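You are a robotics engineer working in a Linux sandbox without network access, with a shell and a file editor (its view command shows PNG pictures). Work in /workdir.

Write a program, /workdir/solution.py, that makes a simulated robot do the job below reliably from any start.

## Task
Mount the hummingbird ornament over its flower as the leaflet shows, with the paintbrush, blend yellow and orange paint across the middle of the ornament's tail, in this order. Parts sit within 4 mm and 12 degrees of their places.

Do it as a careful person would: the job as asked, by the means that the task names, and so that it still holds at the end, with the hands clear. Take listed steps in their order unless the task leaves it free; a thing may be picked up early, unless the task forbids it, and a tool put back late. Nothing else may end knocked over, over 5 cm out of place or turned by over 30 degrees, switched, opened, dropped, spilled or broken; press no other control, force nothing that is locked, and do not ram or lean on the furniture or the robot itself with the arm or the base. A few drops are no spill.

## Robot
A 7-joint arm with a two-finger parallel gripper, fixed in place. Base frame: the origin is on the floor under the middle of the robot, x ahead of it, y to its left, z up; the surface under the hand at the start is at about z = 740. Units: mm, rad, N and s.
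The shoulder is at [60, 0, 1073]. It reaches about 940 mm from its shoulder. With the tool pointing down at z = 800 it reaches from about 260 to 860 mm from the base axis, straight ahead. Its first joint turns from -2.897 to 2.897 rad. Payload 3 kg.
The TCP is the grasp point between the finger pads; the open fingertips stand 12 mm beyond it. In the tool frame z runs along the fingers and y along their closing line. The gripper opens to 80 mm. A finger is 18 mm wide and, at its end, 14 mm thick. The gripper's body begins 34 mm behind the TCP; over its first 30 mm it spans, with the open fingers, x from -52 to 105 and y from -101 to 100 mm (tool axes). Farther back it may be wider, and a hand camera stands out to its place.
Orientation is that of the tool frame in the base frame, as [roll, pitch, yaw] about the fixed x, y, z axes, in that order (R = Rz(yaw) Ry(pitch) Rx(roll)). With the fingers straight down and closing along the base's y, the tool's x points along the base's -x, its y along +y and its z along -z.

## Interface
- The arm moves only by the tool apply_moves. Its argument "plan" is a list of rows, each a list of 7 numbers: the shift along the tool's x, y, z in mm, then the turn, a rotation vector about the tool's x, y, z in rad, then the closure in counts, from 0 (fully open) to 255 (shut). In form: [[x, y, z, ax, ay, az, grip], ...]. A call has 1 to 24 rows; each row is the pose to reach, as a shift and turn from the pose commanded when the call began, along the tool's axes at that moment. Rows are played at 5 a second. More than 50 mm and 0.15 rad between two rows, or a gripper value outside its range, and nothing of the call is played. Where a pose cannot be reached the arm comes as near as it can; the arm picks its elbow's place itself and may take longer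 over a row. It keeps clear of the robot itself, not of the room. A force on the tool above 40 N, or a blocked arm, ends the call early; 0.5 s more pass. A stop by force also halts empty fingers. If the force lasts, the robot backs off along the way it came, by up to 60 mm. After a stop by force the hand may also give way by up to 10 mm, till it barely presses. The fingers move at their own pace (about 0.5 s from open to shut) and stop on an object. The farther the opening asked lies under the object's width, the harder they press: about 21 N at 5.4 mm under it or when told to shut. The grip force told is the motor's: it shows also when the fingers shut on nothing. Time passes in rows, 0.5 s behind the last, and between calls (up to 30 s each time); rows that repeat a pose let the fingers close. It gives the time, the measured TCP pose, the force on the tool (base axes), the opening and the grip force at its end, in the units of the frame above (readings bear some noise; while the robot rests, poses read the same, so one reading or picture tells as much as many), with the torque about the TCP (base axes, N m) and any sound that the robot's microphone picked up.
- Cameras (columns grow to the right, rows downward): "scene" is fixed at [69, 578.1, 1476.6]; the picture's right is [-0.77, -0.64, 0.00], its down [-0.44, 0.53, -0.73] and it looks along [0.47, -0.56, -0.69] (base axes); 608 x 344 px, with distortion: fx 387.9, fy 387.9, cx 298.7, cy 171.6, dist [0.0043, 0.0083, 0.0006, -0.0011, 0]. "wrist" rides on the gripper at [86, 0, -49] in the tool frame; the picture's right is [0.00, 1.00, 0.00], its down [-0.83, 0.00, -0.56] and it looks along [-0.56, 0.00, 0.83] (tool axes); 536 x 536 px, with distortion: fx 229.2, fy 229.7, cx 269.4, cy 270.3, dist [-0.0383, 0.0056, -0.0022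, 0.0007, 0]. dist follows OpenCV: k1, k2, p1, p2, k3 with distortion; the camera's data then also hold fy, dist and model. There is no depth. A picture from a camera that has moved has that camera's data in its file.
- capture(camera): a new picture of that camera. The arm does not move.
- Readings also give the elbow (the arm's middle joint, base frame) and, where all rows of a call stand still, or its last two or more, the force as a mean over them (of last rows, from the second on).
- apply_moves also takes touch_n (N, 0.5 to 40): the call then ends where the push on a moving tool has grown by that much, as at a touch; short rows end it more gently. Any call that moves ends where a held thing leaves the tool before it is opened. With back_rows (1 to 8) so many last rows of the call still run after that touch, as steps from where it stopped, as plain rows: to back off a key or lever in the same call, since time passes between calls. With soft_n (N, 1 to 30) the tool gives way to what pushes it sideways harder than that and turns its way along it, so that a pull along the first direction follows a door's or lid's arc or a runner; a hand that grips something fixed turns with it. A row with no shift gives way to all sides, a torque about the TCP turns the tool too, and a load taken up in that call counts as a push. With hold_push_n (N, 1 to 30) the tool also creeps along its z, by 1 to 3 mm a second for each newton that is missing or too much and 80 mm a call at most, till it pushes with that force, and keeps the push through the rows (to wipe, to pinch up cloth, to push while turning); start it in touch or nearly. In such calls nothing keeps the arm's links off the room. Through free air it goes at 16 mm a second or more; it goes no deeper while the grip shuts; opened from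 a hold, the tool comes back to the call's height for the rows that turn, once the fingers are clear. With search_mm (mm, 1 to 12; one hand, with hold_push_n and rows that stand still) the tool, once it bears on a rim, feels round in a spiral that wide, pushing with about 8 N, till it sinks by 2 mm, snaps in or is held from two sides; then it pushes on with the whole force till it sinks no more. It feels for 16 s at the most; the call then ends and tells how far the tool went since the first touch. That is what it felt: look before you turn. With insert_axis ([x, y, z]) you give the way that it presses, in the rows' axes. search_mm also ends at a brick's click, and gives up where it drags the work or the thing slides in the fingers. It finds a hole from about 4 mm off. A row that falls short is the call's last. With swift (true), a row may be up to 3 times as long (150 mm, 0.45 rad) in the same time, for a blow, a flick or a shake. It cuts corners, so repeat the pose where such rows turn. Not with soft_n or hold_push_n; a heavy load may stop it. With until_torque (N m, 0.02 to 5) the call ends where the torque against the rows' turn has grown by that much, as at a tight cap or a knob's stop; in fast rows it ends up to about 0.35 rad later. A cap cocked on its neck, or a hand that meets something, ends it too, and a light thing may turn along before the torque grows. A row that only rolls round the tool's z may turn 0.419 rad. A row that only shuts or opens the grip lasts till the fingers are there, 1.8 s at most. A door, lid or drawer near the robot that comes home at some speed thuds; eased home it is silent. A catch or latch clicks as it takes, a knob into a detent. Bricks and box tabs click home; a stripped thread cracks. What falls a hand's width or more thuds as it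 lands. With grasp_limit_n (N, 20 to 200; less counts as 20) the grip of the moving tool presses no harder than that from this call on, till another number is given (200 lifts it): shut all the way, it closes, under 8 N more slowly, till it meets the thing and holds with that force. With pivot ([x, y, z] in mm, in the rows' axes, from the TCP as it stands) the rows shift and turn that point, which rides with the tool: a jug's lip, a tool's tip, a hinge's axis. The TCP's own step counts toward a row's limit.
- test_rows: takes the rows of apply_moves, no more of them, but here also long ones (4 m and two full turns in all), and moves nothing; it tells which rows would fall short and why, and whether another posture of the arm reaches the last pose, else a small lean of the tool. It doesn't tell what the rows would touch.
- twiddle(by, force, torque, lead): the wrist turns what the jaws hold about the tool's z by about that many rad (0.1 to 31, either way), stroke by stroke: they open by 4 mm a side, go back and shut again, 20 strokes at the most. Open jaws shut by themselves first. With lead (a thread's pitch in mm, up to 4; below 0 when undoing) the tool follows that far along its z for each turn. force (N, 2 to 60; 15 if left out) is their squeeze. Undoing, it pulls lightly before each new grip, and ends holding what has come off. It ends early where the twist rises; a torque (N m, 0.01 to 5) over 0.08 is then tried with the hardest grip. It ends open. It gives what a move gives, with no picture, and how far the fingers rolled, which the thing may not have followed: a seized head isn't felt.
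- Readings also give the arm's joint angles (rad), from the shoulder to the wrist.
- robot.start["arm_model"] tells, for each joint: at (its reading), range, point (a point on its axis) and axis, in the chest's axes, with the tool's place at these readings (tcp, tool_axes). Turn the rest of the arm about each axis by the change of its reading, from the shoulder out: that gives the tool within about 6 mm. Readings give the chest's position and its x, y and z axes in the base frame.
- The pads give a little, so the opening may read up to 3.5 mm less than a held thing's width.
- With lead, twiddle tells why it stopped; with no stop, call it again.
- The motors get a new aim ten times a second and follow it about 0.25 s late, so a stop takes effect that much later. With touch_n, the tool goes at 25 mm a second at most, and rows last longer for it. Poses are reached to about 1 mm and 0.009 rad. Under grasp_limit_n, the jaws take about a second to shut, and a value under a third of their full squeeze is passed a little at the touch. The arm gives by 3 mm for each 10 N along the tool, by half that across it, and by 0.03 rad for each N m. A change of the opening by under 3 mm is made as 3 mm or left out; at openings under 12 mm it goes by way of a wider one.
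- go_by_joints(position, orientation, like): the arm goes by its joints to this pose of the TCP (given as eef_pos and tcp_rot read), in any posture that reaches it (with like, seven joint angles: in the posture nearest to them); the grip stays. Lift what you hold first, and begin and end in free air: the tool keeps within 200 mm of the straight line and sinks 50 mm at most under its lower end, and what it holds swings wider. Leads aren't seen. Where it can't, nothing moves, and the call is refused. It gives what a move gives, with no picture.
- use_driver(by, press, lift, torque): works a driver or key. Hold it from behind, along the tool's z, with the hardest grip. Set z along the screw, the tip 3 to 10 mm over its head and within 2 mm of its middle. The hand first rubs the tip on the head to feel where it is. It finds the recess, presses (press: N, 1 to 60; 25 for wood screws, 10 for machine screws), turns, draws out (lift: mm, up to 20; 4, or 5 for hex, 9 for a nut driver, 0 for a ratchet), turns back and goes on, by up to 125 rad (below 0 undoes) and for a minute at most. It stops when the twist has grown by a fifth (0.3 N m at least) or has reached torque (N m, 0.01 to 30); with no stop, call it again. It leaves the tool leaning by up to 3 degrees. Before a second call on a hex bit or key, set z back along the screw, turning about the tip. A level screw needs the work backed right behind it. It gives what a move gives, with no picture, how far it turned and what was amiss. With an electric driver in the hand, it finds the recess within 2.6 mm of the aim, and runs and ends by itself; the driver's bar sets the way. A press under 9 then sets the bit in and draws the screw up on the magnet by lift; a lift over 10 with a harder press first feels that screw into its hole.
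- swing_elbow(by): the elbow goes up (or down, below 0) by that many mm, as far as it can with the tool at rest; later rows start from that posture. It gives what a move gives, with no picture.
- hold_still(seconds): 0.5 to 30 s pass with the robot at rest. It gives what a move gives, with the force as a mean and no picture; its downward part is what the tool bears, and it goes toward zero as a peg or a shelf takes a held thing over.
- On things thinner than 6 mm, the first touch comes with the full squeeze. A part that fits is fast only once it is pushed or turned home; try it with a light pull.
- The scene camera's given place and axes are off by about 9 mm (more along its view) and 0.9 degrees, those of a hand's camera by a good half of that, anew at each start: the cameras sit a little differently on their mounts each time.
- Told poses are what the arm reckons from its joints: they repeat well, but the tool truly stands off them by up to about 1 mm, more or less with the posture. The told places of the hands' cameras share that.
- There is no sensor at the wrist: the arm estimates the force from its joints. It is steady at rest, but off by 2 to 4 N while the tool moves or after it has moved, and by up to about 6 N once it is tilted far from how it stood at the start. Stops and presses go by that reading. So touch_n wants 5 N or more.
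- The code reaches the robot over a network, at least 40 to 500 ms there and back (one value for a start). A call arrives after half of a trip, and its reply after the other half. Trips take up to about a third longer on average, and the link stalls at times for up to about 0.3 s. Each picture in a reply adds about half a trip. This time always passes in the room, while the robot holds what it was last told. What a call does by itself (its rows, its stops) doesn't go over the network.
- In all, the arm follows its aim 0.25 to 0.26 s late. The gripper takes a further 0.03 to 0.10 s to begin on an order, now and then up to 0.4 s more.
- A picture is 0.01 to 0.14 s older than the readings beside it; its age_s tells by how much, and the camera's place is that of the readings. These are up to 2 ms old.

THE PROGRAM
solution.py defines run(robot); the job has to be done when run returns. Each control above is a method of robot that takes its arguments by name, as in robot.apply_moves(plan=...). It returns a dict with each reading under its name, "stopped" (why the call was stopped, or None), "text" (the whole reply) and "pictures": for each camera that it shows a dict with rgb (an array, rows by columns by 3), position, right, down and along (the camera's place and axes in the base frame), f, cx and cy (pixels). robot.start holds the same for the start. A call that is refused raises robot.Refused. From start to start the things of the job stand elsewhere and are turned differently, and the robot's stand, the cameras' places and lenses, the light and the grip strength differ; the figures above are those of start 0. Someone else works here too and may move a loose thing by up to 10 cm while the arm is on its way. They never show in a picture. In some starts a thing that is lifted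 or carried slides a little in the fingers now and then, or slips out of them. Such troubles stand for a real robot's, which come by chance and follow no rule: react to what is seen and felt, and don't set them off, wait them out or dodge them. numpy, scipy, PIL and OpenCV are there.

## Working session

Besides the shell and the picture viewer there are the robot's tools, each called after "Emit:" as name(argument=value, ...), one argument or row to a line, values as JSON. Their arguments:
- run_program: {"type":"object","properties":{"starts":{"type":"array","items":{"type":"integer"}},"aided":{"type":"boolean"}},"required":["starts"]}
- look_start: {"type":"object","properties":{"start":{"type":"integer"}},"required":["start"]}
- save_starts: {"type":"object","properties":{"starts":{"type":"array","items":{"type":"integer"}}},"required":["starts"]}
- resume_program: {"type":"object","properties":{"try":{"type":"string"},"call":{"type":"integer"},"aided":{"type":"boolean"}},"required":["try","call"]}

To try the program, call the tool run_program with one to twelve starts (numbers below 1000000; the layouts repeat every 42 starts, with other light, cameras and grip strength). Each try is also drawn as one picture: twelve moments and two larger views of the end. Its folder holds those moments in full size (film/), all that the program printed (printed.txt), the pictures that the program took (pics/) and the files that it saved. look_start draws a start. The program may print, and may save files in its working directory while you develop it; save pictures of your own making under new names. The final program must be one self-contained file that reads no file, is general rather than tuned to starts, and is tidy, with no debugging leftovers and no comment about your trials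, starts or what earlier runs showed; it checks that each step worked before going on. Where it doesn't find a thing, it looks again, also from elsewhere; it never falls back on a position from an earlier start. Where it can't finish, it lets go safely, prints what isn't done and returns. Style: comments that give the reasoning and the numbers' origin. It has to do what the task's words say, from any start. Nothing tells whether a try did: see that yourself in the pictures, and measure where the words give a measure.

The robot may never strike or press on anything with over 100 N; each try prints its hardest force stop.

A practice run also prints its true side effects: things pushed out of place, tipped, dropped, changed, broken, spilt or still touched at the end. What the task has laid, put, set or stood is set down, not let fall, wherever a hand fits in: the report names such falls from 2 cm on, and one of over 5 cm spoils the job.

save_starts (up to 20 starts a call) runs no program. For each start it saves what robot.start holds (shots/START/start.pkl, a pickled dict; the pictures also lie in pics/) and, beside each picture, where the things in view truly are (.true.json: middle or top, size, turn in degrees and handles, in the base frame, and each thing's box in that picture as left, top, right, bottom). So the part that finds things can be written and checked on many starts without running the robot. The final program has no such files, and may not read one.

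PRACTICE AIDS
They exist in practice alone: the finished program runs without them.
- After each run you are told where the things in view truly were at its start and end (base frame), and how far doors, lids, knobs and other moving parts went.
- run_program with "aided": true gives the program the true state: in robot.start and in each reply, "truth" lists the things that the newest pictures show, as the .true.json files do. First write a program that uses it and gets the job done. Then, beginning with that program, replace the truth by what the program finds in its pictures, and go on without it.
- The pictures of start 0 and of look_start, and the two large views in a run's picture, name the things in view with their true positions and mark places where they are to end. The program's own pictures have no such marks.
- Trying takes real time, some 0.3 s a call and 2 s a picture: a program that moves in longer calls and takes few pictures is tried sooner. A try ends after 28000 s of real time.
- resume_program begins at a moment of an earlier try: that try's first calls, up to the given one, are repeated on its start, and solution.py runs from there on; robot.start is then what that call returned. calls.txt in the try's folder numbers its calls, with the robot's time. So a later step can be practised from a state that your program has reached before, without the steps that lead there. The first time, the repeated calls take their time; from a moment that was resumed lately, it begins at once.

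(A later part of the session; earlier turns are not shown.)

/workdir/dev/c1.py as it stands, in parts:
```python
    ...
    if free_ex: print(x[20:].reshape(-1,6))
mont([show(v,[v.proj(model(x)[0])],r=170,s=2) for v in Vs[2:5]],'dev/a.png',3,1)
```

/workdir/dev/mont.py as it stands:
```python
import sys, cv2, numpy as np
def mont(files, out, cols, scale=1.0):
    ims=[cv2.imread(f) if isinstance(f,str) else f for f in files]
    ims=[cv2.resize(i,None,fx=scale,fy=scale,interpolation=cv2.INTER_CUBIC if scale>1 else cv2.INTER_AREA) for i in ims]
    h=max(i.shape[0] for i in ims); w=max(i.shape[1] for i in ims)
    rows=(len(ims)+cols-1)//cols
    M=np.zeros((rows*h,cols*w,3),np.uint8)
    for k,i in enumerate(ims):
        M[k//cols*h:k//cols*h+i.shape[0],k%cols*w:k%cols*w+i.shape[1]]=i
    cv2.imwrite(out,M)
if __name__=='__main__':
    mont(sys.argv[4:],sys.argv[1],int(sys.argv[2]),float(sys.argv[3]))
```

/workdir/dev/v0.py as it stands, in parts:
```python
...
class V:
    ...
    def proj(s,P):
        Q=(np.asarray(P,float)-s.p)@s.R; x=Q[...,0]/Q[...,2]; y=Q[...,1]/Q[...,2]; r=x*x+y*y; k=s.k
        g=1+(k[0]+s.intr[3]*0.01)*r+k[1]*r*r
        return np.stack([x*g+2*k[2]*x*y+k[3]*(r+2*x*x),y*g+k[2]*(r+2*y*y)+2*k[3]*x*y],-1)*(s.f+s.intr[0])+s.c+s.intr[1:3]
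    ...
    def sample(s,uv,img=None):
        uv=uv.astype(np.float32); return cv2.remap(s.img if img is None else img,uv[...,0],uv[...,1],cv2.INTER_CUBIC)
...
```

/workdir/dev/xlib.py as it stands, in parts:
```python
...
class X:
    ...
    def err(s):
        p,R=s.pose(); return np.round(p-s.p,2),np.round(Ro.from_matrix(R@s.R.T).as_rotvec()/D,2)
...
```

```bash
cd /workdir; mkdir -p src; cat > src/10_geom.py <<'E'
import math

import cv2
import numpy as np
from scipy.optimize import least_squares
from scipy.spatial import ConvexHull
from scipy.spatial.transform import Rotation

# Lengths are in mm, angles in rad, and a pose is a 4 x 4 matrix in the base frame.
DEG = math.pi / 180
TABLE = 740.0
X, Y, Z = np.eye(3)


class Setback(Exception):
    """A step did not work out; the caller may look again and retry."""


# ---------------------------------------------------------------------------------------------
# Geometry
# ---------------------------------------------------------------------------------------------

def unit(v):
    v = np.asarray(v, float)
    return v / np.maximum(np.linalg.norm(v, axis=-1, keepdims=True), 1e-12)


def pose(p=(0, 0, 0), rotation=None):
    T = np.eye(4)
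    T[:3, 3] = p
    if rotation is not None:
        T[:3, :3] = rotation
    return T


def shift(x=0.0, y=0.0, z=0.0):
    return pose((x, y, z))


def turn(vector):
    return pose(rotation=cv2.Rodrigues(np.asarray(vector, float))[0])


def inverse(T):
    return pose(-T[:3, :3].T @ T[:3, 3], T[:3, :3].T)


def apply(T, points):
    return np.asarray(points, float) @ T[:3, :3].T + T[:3, 3]


def rotvec(T):
    return Rotation.from_matrix(T[:3, :3]).as_rotvec()


def difference(A, B):
    """Distance and angle between two poses."""
    return np.linalg.norm(A[:3, 3] - B[:3, 3]), np.linalg.norm(rotvec(inverse(A) @ B))


def between(A, B, share):
    T = A @ turn(share * rotvec(inverse(A) @ B))
    T[:3, 3] = A[:3, 3] + share * (B[:3, 3] - A[:3, 3])
    return T


def line(A, B, step, turn_step=0.1):
    """Poses from A (left out) to B, at most a step apart."""
    distance, angle = difference(A, B)
    n = max(1, math.ceil(distance / step), math.ceil(angle / turn_step))
    return [between(A, B, k / n) for k in range(1, n + 1)]


def heading(v):
    return math.atan2(v[1], v[0])


def wrap(angle):
    return (angle + math.pi) % (2 * math.pi) - math.pi


def frame(p, z_axis, y_axis):
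    """The pose at p with this z axis and a y axis as near as possible to the given one."""
    z = unit(z_axis)
    x = unit(np.cross(y_axis, z))
    return pose(p, np.c_[x, np.cross(z, x), z])


# Fingers straight down, camera on the side of the base's -x.
DOWN = pose(rotation=np.diag([-1.0, 1.0, -1.0]))


# ---------------------------------------------------------------------------------------------
# Kinematics. The link lengths are those of robot.start["arm_model"], turned back to zero
# readings. The third joint is held at zero, which is the elbow-up posture.
# ---------------------------------------------------------------------------------------------

SHOULDER = np.array([60.0, 0.0, 1073.0])
UPPER, FORE, ELBOW_OFFSET, WRIST_OFFSET, WRIST_TO_TCP = 316.0, 384.0, 82.5, 88.0, 207.0
# Inside the joints' ranges, and clear of the stretched elbow (0.467) and straight wrist (0).
JOINT_LOW = np.array([-2.6, -1.0, -1.0, 0.55, -2.4, 0.22, -3.55])
JOINT_HIGH = np.array([2.6, 1.65, 1.0, 2.92, 2.4, 3.0, 1.98])


def forward(q):
    T = pose(SHOULDER) @ turn(q[0] * Z) @ turn(q[1] * Y) @ turn(q[2] * Z)
    T = T @ shift(ELBOW_OFFSET, 0, UPPER) @ turn(q[3] * Y) @ shift(-ELBOW_OFFSET, 0, FORE)
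    T = T @ turn(q[4] * Z) @ turn(q[5] * Y) @ shift(-WRIST_OFFSET, 0, WRIST_TO_TCP)
    return T @ turn(q[6] * Z)


def posture(T):
    """Joint angles, elbow and wrist centre for a tool pose; None if it is out of reach.

    The wrist centre stands off the tool's axis towards the forearm, and the forearm's
    direction follows from the wrist centre, so the two are iterated."""
    upper, fore = math.hypot(UPPER, ELBOW_OFFSET), math.hypot(FORE, ELBOW_OFFSET)
    upper_kink, fore_kink = math.atan2(ELBOW_OFFSET, UPPER), math.atan2(ELBOW_OFFSET, FORE)
    z = T[:3, 2]
    hub = T[:3, 3] - WRIST_TO_TCP * z - SHOULDER
    side = -unit(hub - (hub @ z) * z)
    for _ in range(20):
        wrist = hub + WRIST_OFFSET * side
        reach, q1 = np.linalg.norm(wrist), heading(wrist)
        cosine = (reach ** 2 - upper ** 2 - fore ** 2) / (2 * upper * fore)
        bend = math.acos(max(-1.0, min(1.0, cosine)))
        lean = (math.acos(wrist[2] / reach)
                - math.atan2(fore * math.sin(bend), upper + fore * math.cos(bend)))
        q2, q4 = lean - upper_kink, bend + upper_kink + fore_kink
        out = np.array([math.cos(q1), math.sin(q1), 0.0])
        forearm = math.sin(q2 + q4) * out + math.cos(q2 + q4) * Z
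        change = -unit(forearm - (forearm @ z) * z) - side
        if change @ change < 1e-8:
            break
        side = unit(side + 0.8 * change)
    else:
        return None
    across = np.array([-out[1], out[0], 0.0])
    q5 = math.atan2(z @ across, z @ (math.cos(q2 + q4) * out - math.sin(q2 + q4) * Z))
    q6 = math.acos(max(-1.0, min(1.0, forearm @ z)))
    middle = (JOINT_LOW[6] + JOINT_HIGH[6]) / 2
    q7 = middle + wrap(math.atan2(-side @ T[:3, 1], side @ T[:3, 0]) - middle)
    q = np.array([q1, q2, 0.0, q4, q5, q6, q7])
    if (q < JOINT_LOW).any() or (q > JOINT_HIGH).any():
        return None
    return q, SHOULDER + upper * (math.sin(lean) * out + math.cos(lean) * Z), SHOULDER + wrist
E
cat > dev/t1.py <<'E'
exec(open('src/10_geom.py').read())
import time
rng=np.random.default_rng(0); bad=0; err=[]; t=time.time()
for i in range(2000):
    q=rng.uniform([-1,-0.3,0,0.6,-1.5,0.25,-3.5],[2,1.4,0,2.8,1.5,2.3,1.9]); T=forward(q)
    if T[2,2]>-0.3 or T[2,3]<740 or T[2,3]>1200: continue
    r=posture(T)
    if r is None: bad+=1; print(np.round(q,2)) if bad<6 else 0
    else: err.append([*difference(forward(r[0]),T),np.abs(r[0]-q).max()])
print(bad,len(err),np.max(err,0),np.percentile(err,99,axis=0),time.time()-t)
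E
python3 dev/t1.py
```

```text
[-0.89  1.39  0.    0.67 -1.42  0.34  0.94]
1 618 [8.67749110e-03 9.86078534e-05 8.40250243e-05] [8.25408672e-03 9.37964401e-05 7.76206265e-05] 0.29953503608703613
```

```bash
cd /workdir; cat > dev/xarm.py <<'E'

import pickle
CAM=np.array([86,0,-49.]); TILT=34.2*DEG
class XA:
    def __init__(s,robot): s.r=robot; s.last=robot.start; s.grip=0; s.log=[]
    @property
    def T(s): return pose(s.last['eef_pos'],Rotation.from_euler('xyz',s.last['tcp_rot']).as_matrix())
    def play(s,poses,**kw):
        for i in range(0,len(poses),24):
            I=inverse(s.T); rows=[[*map(float,(I@P)[:3,3]),*map(float,rotvec(I@P)),s.grip] for P in poses[i:i+24]]
            s.last=s.r.apply_moves(plan=rows,**kw)
            if s.last['stopped']: print('STOP',s.last['stopped']); return False
            if 'out of reach' in s.last['text']: print(s.last['text']); raise Setback('short')
        return True
    def jpath(s,A,B):
        qa=posture(A); qa=qa[0] if qa else np.array(s.last['joint angles']); qb=posture(B)[0]
        fine=[forward(qa+(qb-qa)*u) for u in np.linspace(0,1,201)]
        out=[]; last=A
        for P in fine:
            d,a=difference(last,P)
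            if d>36 or a>0.11: out.append(P); last=P
        return out+[B]
    def go(s,B,lift=0):
        A=s.T; A1=shift(z=max(0,lift-A[2,3]))@A; B1=shift(z=max(0,lift-B[2,3]))@B
        ok=s.play((line(A,A1,40) if A1[2,3]>A[2,3] else [])+s.jpath(A1,B1)+(line(B1,B,30) if B1[2,3]>B[2,3] else []))
        if not ok: raise Setback('stop')
    def snap(s,tag='',cam='wrist'):
        r=s.r.capture(camera=cam)
        s.log.append(dict(tag=tag,pic=r['pictures'][cam],last={k:v for k,v in s.last.items() if k!='pictures'},truth=r.get('truth')))
        pickle.dump(s.log,open('log.pkl','wb'))
def lookpose(target,dist,az,tilt):
    T=turn(az*Z)@turn((TILT-tilt)*Y)@DOWN
    T[:3,3]=np.array(target)-T[:3,:3]@(np.array([-math.sin(TILT),0,math.cos(TILT)])*dist+CAM); return T
def boxpts(t,step=8):
    s=np.array(t['size'])
    if t['name']=='leaflet':
        P=np.array([[u,-96.5+135*v,-132+265*v] for u in np.linspace(-210,210,30) for v in np.linspace(0,1,25)])
    elif 'bird' in t['name']:
        P=np.array([[60*math.cos(a),60*math.sin(a),z-t['centre'][2]] for a in np.arange(0,6.3,0.3) for z in (750,775,800)]+[[0,0,822-t['centre'][2]]])
    else:
        P=np.array(np.meshgrid(*[np.linspace(-k/2,k/2,int(k/step)+2) for k in s])).reshape(3,-1).T
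    return apply(shift(*t['centre'])@turn(t['yaw']*DEG*Z),P)
BOX=np.array([[[-11,-68,-34],[11,68,12]],[[-52,-101,-110],[105,101,-34]],[[-60,-60,-260],[60,60,-100]]],float)
def clear(T,P):
    r=posture(T)
    if r is None: return -99
    Q=apply(inverse(T),P); d=1e9
    for lo,hi in BOX:
        d=min(d,np.linalg.norm(np.maximum(np.maximum(lo-Q,Q-hi),0),axis=1).min())
        d=min(d,apply(T,np.array(np.meshgrid(*zip(lo,hi))).reshape(3,-1).T)[:,2].min()-740)
    a,b=r[1],r[2]; u=np.clip((P-a)@(b-a)/((b-a)@(b-a)),0,1)
    return min(d,np.linalg.norm(P-a-u[:,None]*(b-a),axis=1).min()-90,b[2]-830)
E
cat > dev/e3.py <<'E'
def run(robot):
    x=XA(robot); sc=robot.start['pictures']['scene']
    for k in range(4):
        T=frame(sc['position']+sc['along']*430+sc['down']*120,sc['down'],sc['right'])@turn((k-1)*math.pi/2*Z)
        r=posture(T); print(k,None if r is None else np.round(r[0],2))
        if r: x.go(T,1100); x.snap('hand','scene'); print(x.last['joint angles'])
E
cat src/10_geom.py dev/xarm.py dev/e3.py > solution.py; python3 - <<'E'
exec(open('/workdir/solution.py').read())
for i in range(12):
  sc=pickle.load(open(f'/workdir/shots/{i}/start.pkl','rb'))['pictures']['scene']
  print(i,sc['position'],[posture(frame(sc['position']+sc['along']*430+sc['down']*120,sc['down'],sc['right'])@turn((k-1)*math.pi/2*Z)) is not None for k in range(4)])
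E
```

```text
0 [  69.   578.1 1476.6] [True, True, True, True]
1 [ 822.2 -260.  1369.4] [True, True, True, True]
2 [ 230.8  971.4 1860.7] [False, False, False, False]
3 [ 187.9  360.3 1531.3] [False, True, True, True]
4 [  84.4  685.8 1556.3] [True, True, True, True]
5 [ 216.1 -322.4 1618.6] [True, False, True, True]
6 [ 267.3  828.2 1319.4] [True, True, True, True]
7 [  50.4  603.2 1503.2] [True, True, True, True]
8 [ 199.8  681.9 1466.8] [True, True, True, True]
9 [ 232.7  827.2 1344.3] [True, True, True, True]
10 [ 157.4  752.5 1337.4] [True, True, True, True]
11 [-603.5   85.2 1571.6] [True, True, True, True]
```

Emit:
run_program(
  starts=[4],
  aided=true,
)

```text
start 4: the program ran to its end; ended at 22 s after 9 calls; force stops 0; side effects: none; picture: runs/007_start4/film.png
truly, at the start (base frame, mm): slate plinth middle [482.0, 139.0, 750.0], turned -120.0 degrees; oak post middle [715.0, 339.0, 789.0], turned -89.0 degrees; flower stem middle [716.0, 289.0, 778.0], turned -89.0 degrees; clay leaf middle [603.0, 385.0, 746.0], turned 63.0 degrees; clay leaf middle [472.0, 435.0, 746.0], turned -50.0 degrees; clay flower middle [621.0, 80.0, 755.0], turned 16.0 degrees; hummingbird ornament middle [784.0, 481.0, 758.0], turned -52.0 degrees; paintbrush middle [728.0, -256.0, 745.0], turned 30.0 degrees; paint dish middle [526.0, -38.0, 745.0], turned -7.0 degrees; brush rest middle [620.0, -180.0, 750.0], turned 0.0 degrees; leaflet middle [890.0, 86.0, 873.0], turned -85.0 degrees; drying block middle [715.0, 364.0, 749.0], turned -89.0 degrees
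truly, at the end (base frame, mm): slate plinth middle [482.0, 139.0, 750.0], turned -120.0 degrees; oak post middle [715.0, 339.0, 789.0], turned -89.0 degrees; flower stem middle [716.0, 289.0, 778.0], turned -89.0 degrees; clay leaf middle [472.0, 435.0, 746.0], turned -50.0 degrees; hummingbird ornament middle [784.0, 481.0, 758.0], turned -52.0 degrees
0 [ 1.05 -0.07  0.    2.05  0.89  1.14 -3.31]
[0.771, -0.07, 0.267, 2.049, 0.908, 1.15, -3.314]
1 [ 1.05 -0.07  0.    2.05  0.89  1.14 -1.74]
[0.737, -0.07, 0.3, 2.046, 0.906, 1.155, -1.751]
2 [ 1.05 -0.07  0.    2.05  0.89  1.14 -0.17]
[0.702, -0.072, 0.333, 2.047, 0.913, 1.154, -0.176]
3 [ 1.05 -0.07  0.    2.05  0.89  1.14  1.4 ]
[0.665, -0.07, 0.367, 2.046, 0.918, 1.162, 1.382]
```

```bash
cd /workdir; cat > dev/h1.py <<'E'
import sys; sys.path.insert(0,'dev')
from v0 import *
from mont import mont
L=pickle.load(open('runs/007_start4/log.pkl','rb'))
ims=[]
for k,l in enumerate(L):
    v=V(l); # orthographic picture of the tool's mid plane, 3 px per mm
    a,z=np.meshgrid(np.arange(-140,140,1/3),np.arange(-220,30,1/3))
    ax=np.argmax(np.abs(v.R[:,0]@v.tR))
    P=np.zeros(a.shape+(3,)); P[...,ax]=a; P[...,2]=z
    im=v.sample(v.proj(P@v.tR.T+v.tp),np.ascontiguousarray(v.rgb[...,::-1]))
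    for g in range(-120,140,20): cv2.line(im,((g+140)*3,0),((g+140)*3,749),(0,0,255) if g==0 else (0,160,160),1); cv2.putText(im,str(g),((g+140)*3,745),0,0.4,(0,0,0))
    for g in range(-200,30,20): cv2.line(im,(0,(g+220)*3),(839,(g+220)*3),(0,0,255) if g==0 else (0,160,160),1); cv2.putText(im,str(g),(0,(g+220)*3),0,0.4,(0,0,0))
    cv2.putText(im,'xy'[ax],(50,30),0,1,(0,0,255),2); ims.append(im)
mont(ims,'dev/a.png',2,1)
E
python3 dev/h1.py
```

```text
(no output)
```

View /workdir/dev/a.png

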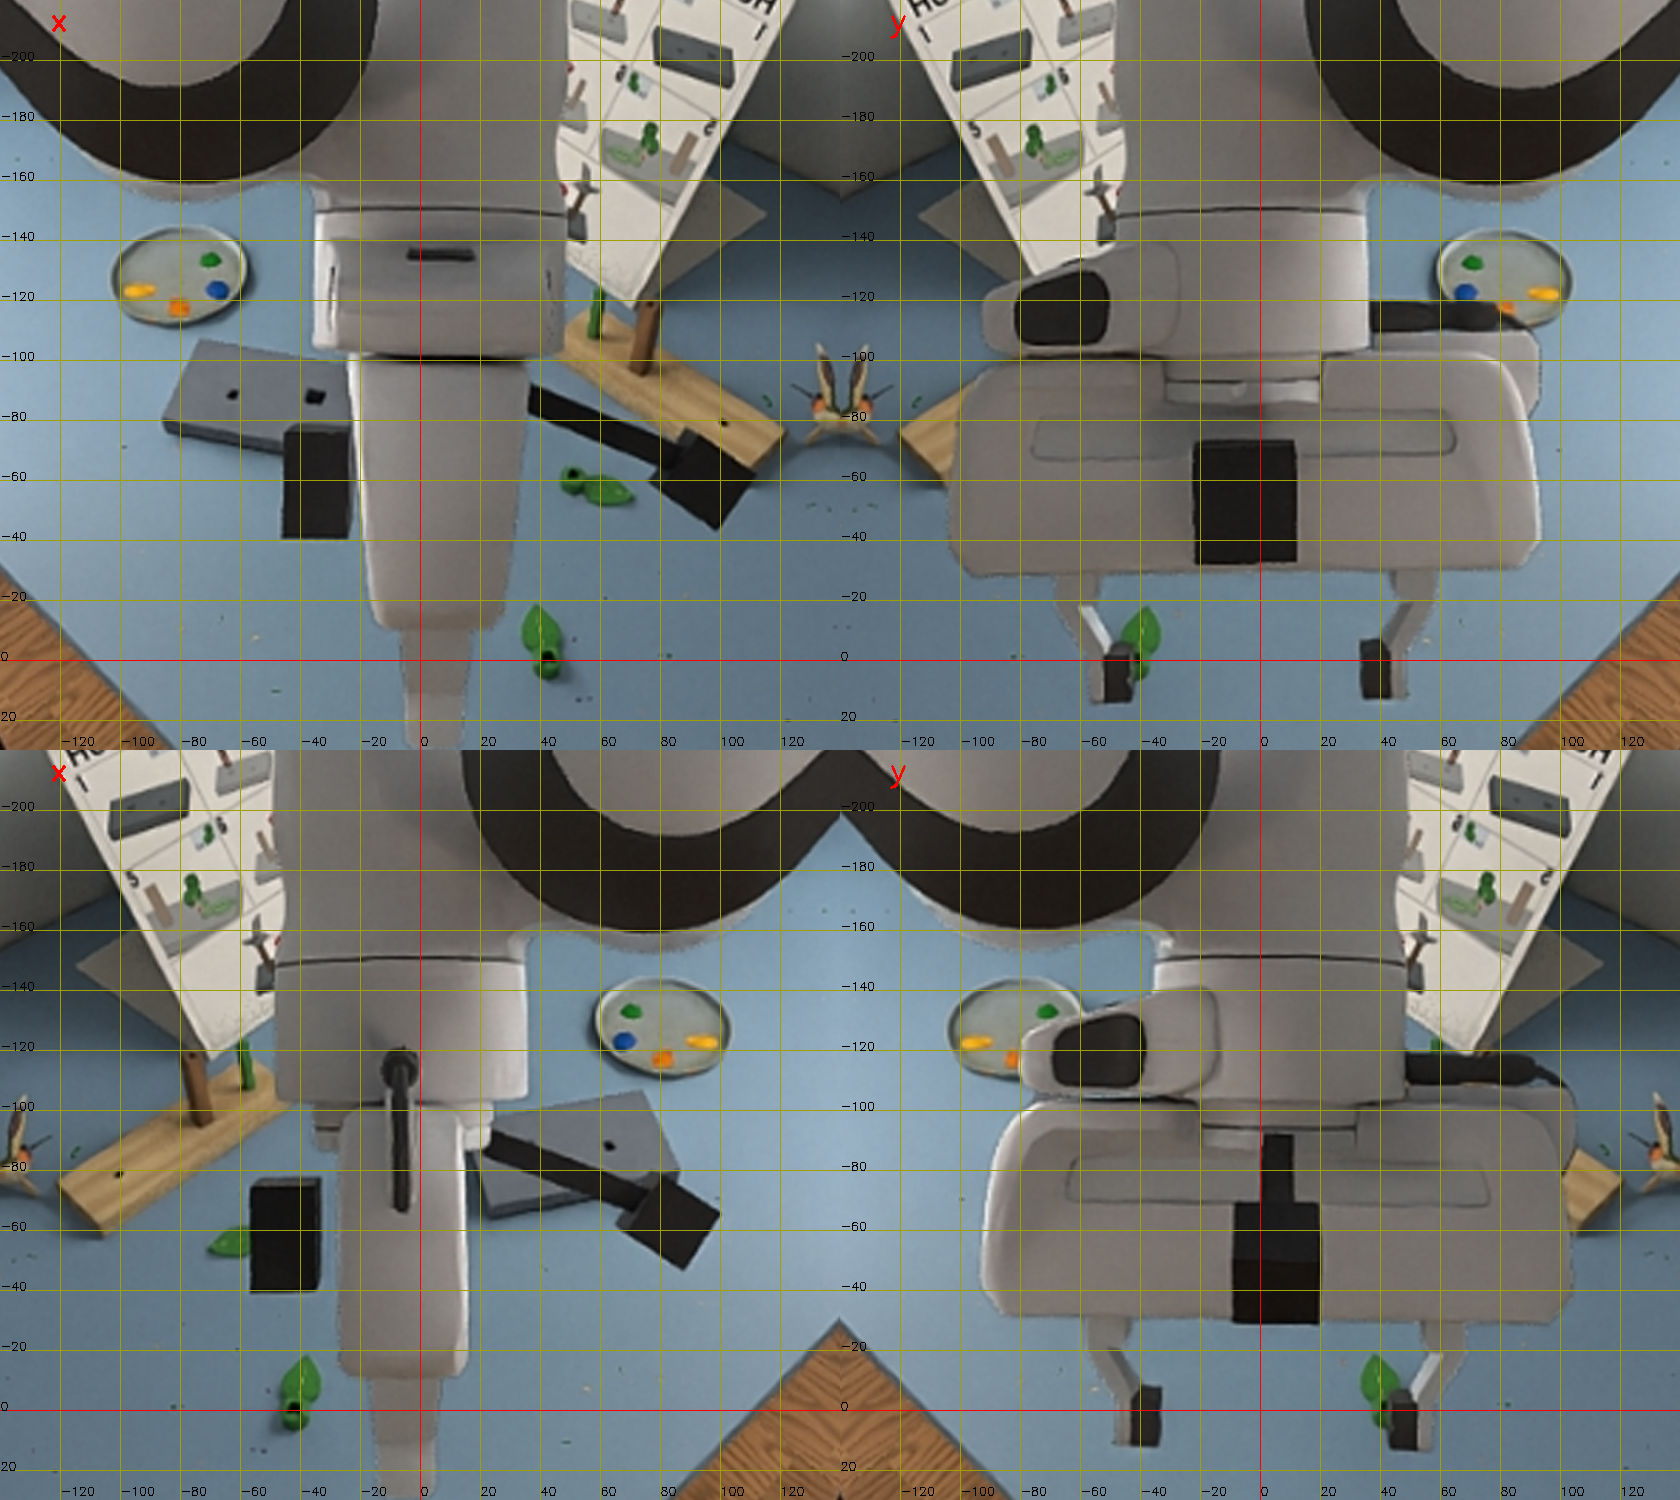

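```bash
cd /workdir; cat > src/20_room.py <<'E'


# ---------------------------------------------------------------------------------------------
# Keeping clear. Things are clouds of surface points, the hand is a set of boxes in the tool
# frame (low and high corner, from its outline in the scene camera), the arm a few capsules.
# ---------------------------------------------------------------------------------------------

HAND_BOXES = [[(-23, -102, -108), (23, 102, -34)],     # body
              [(-53, -17, -80), (-23, 17, -38)],       # block on its back
              [(23, -8, -95), (72, 8, -62)],           # camera stalk
              [(70, -15, -76), (106, 15, -44)],        # camera
              [(-46, -90, -150), (46, 100, -100)]]     # last link with its lug and cable
CORNER_BITS = np.array([[i, j, k] for i in (0, 1) for j in (0, 1) for k in (0, 1)])


def finger_boxes(gap):
    boxes = []
    for low, high in [((-9, gap / 2, -8), (9, gap / 2 + 14, 12)),
                      ((-11, gap / 2 + 1, -34), (11, gap / 2 + 25, -8))]:
        boxes += [[low, high], [(low[0], -high[1], low[2]), (high[0], -low[1], high[2])]]
    return boxes


def box_distance(boxes, points):
    """Least distance of the points from the boxes; below zero where one is inside."""
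    if not len(points):
        return 100.0
    boxes = np.asarray(boxes, float)
    out = np.maximum(boxes[:, None, 0] - points, points - boxes[:, None, 1])
    return (np.linalg.norm(np.maximum(out, 0), axis=2) + np.minimum(out.max(2), 0)).min()


def height_of(boxes, T):
    """Height of the boxes' lowest corner over the table."""
    boxes = np.asarray(boxes, float)
    corners = boxes[:, :1] + CORNER_BITS * (boxes[:, 1:] - boxes[:, :1])
    return apply(T, corners)[..., 2].min() - TABLE


def capsule_distance(a, b, radius, points):
    distance = min(a[2], b[2]) - TABLE
    if len(points):
        share = np.clip((points - a) @ (b - a) / ((b - a) @ (b - a)), 0, 1)
        distance = min(distance, np.linalg.norm(points - a - share[:, None] * (b - a), axis=1).min())
    return distance - radius


def clearance(T, gap, points, table_under_fingers=True):
    """The least room around hand and arm at this pose; -inf where the pose is out of reach."""
    found = posture(T)
    if found is None:
        return -math.inf
    _, elbow, wrist = found
    local = apply(inverse(T), points)
    local = local[(np.abs(local - (25, 0, -70)) < (130, 150, 130)).all(1)]
    fingers = finger_boxes(gap)
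    room = [box_distance(HAND_BOXES + fingers, local),
            height_of(HAND_BOXES + (fingers if table_under_fingers else []), T)]
    hub = T[:3, 3] - WRIST_TO_TCP * T[:3, 2]
    # The forearm's shell passes the wrist on one side, up to 130 mm from its centre.
    aside = 72 * unit(np.cross(T[:3, 2], wrist - hub))
    high = points[points[:, 2] > min(hub[2], wrist[2]) - 170]
    for a, b, radius in [(hub + 60 * T[:3, 2], hub - 45 * T[:3, 2], 50),
                         (wrist - aside, wrist + aside, 58), (wrist, elbow, 70),
                         (wrist - aside, elbow, 55), (wrist + aside, elbow, 55)]:
        room.append(capsule_distance(a, b, radius, high))
    return min(room)
E
cat > dev/e4.py <<'E'
def run(robot):
    x=XA(robot)
    x.go(shift(520,150,1150)@turn(0.3*Z)@DOWN); x.snap('over')
    tr=list(robot.start['truth'])+x.log[-1]['truth']
    P=np.vstack([boxpts(t) for t in tr]); T={t['name']:t for t in tr}
    def tour(tag,c,views):
        V=[lookpose(c,d,az*DEG,t*DEG) for d,az,t in views]
        V=[v for v in V if clearance(v,80,P)>10 and posture(v)[0][5]>0.3]
        V.sort(key=lambda v:posture(v)[0][6])
        for v in V:
            for lift in (0,880,930,1000,1060,1120):
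                A=x.T; A1=shift(z=max(0,lift-A[2,3]))@A; B1=shift(z=max(0,lift-v[2,3]))@v
                if posture(A1) is None or posture(B1) is None: continue
                if min(clearance(p,80,P) for p in line(A,A1,15)+x.jpath(A1,B1)+line(B1,v,15))>8:
                    x.go(v,lift); x.snap(tag); break
        print(tag,len(V),x.last['joint angles'])
    c=np.array(T['slate plinth']['centre'])+[0,0,10]
    tour('plinth',c,[(150,-90,10),(150,-45,30),(260,0,10),(130,0,0),(140,0,40),(150,45,25),(150,90,10),(220,90,35),(160,135,10)])
    c=np.array(T['hummingbird ornament']['centre'])+[0,0,8]
    tour('bird',c,[(165,20,0),(165,110,0)]+[(165,a,25) for a in range(0,360,60)]+[(150,a,55) for a in range(15,360,45)]+[(150,a,80) for a in range(0,360,30)])
E
cat src/10_geom.py src/20_room.py dev/xarm.py dev/e4.py > solution.py
```

```text
(no output)
```

Emit:
run_program(
  starts=[20,17,21],
  aided=true,
)

```text
start 20: the program ran to its end; ended at 86 s after 46 calls; force stops 0; side effects: none; picture: runs/008_start20/film.png
truly, at the start (base frame, mm): slate plinth middle [646.0, 113.0, 750.0], turned -174.0 degrees; oak post middle [697.0, 370.0, 789.0], turned -90.0 degrees; flower stem middle [697.0, 320.0, 778.0], turned -90.0 degrees; clay leaf middle [599.0, 555.0, 746.0], turned 43.0 degrees; clay leaf middle [503.0, 147.0, 746.0], turned -33.0 degrees; clay flower middle [680.0, 237.0, 755.0], turned -138.0 degrees; hummingbird ornament middle [498.0, 399.0, 758.0], turned -170.0 degrees; paintbrush middle [497.0, -221.0, 745.0], turned 113.0 degrees; brush rest middle [620.0, -180.0, 750.0], turned 0.0 degrees; paint dish middle [725.0, -64.0, 745.0], turned 2.0 degrees
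truly, at the end (base frame, mm): slate plinth middle [646.0, 113.0, 750.0], turned -174.0 degrees; oak post middle [697.0, 370.0, 789.0], turned -90.0 degrees; flower stem middle [697.0, 320.0, 778.0], turned -90.0 degrees; clay leaf middle [599.0, 555.0, 746.0], turned 43.0 degrees; clay leaf middle [503.0, 147.0, 746.0], turned -33.0 degrees; clay flower middle [680.0, 237.0, 755.0], turned -138.0 degrees; hummingbird ornament middle [498.0, 399.0, 758.0], turned -170.0 degrees; paintbrush middle [497.0, -221.0, 745.0], turned 113.0 degrees; drying block middle [697.0, 395.0, 749.0], turned -90.0 degrees
plinth 9 [0.297, 0.538, -0.244, 2.014, 0.845, 0.768, 0.988]
bird 12 [1.382, 0.532, -0.55, 2.142, -0.194, 0.485, 1.59]

start 17: the program ran to its end; ended at 62 s after 43 calls; force stops 0; side effects: none; picture: runs/008_start17/film.png
truly, at the start (base frame, mm): slate plinth middle [428.0, -47.0, 750.0], turned 148.0 degrees; oak post middle [626.0, 156.0, 789.0], turned -94.0 degrees; flower stem middle [622.0, 106.0, 778.0], turned -94.0 degrees; clay leaf middle [465.0, 106.0, 746.0], turned 23.0 degrees; clay leaf middle [602.0, 15.0, 746.0], turned -53.0 degrees; clay flower middle [844.0, 327.0, 755.0], turned -5.0 degrees; hummingbird ornament middle [619.0, 282.0, 773.0], turned -99.0 degrees; paintbrush middle [763.0, -316.0, 745.0], turned -128.0 degrees; drying block middle [628.0, 181.0, 749.0], turned -94.0 degrees
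truly, at the end (base frame, mm): slate plinth middle [428.0, -47.0, 750.0], turned 148.0 degrees; oak post middle [626.0, 156.0, 789.0], turned -94.0 degrees; flower stem middle [622.0, 106.0, 778.0], turned -94.0 degrees; clay leaf middle [465.0, 106.0, 746.0], turned 23.0 degrees; clay leaf middle [602.0, 15.0, 746.0], turned -53.0 degrees; clay flower middle [844.0, 327.0, 755.0], turned -5.0 degrees; hummingbird ornament middle [619.0, 282.0, 773.0], turned -99.0 degrees; paintbrush middle [763.0, -316.0, 745.0], turned -128.0 degrees; drying block middle [628.0, 181.0, 749.0], turned -94.0 degrees; leaflet middle [839.0, 39.0, 873.0], turned -91.0 degrees
plinth 7 [0.265, 0.15, -0.553, 2.646, 0.838, 0.679, 0.538]
bird 13 [1.321, 0.644, -0.766, 2.103, 0.23, 0.422, 1.012]

start 21: the program ran to its end; ended at 59 s after 44 calls; force stops 0; side effects: none; picture: runs/008_start21/film.png
truly, at the start (base frame, mm): slate plinth middle [721.0, 65.0, 750.0], turned 38.0 degrees; oak post middle [758.0, 249.0, 789.0], turned -95.0 degrees; flower stem middle [754.0, 199.0, 778.0], turned -95.0 degrees; clay leaf middle [584.0, 502.0, 746.0], turned -138.0 degrees; clay leaf middle [657.0, 379.0, 746.0], turned -11.0 degrees; clay flower middle [554.0, 132.0, 755.0], turned 38.0 degrees; hummingbird ornament middle [546.0, 261.0, 758.0], turned 164.0 degrees; paintbrush middle [539.0, -206.0, 745.0], turned 40.0 degrees; drying block middle [761.0, 274.0, 749.0], turned -95.0 degrees; paint dish middle [704.0, -106.0, 745.0], turned -4.0 degrees
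truly, at the end (base frame, mm): slate plinth middle [721.0, 65.0, 750.0], turned 38.0 degrees; oak post middle [758.0, 249.0, 789.0], turned -95.0 degrees; flower stem middle [754.0, 199.0, 778.0], turned -95.0 degrees; clay leaf middle [584.0, 502.0, 746.0], turned -138.0 degrees; clay leaf middle [657.0, 379.0, 746.0], turned -11.0 degrees; clay flower middle [554.0, 132.0, 755.0], turned 38.0 degrees; hummingbird ornament middle [546.0, 261.0, 758.0], turned 164.0 degrees; paintbrush middle [539.0, -206.0, 745.0], turned 40.0 degrees; drying block middle [761.0, 274.0, 749.0], turned -95.0 degrees; paint dish middle [704.0, -106.0, 745.0], turned -4.0 degrees; leaflet middle [948.0, 147.0, 873.0], turned -93.0 degrees
plinth 8 [0.346, 0.756, -0.45, 1.688, 0.918, 0.99, 0.955]
bird 12 [1.374, 0.49, -0.754, 2.361, -0.045, 0.281, 1.269]
```

```bash
cd /workdir; python3 - <<'E'
import sys; sys.path.insert(0,'dev')
import pickle,cv2,numpy as np
from mont import mont
ims=[]
for s in (20,17):
  L=pickle.load(open(f'runs/008_start{s}/log.pkl','rb'))
  for i,l in enumerate(L):
    if l['tag']!='bird': continue
    r=78;c=(269,270)
    im=np.ascontiguousarray(l['pic']['rgb'][c[1]-r:c[1]+r,c[0]-r:c[0]+r][::-1,::-1,::-1])
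    im=cv2.resize(im,None,fx=2.1,fy=2.1,interpolation=cv2.INTER_CUBIC); cv2.putText(im,f"{s}:{i}",(5,20),0,0.6,(0,0,255),2); ims.append(im)
mont(ims,'dev/a.png',5,1)
E
```

```text
(no output)
```

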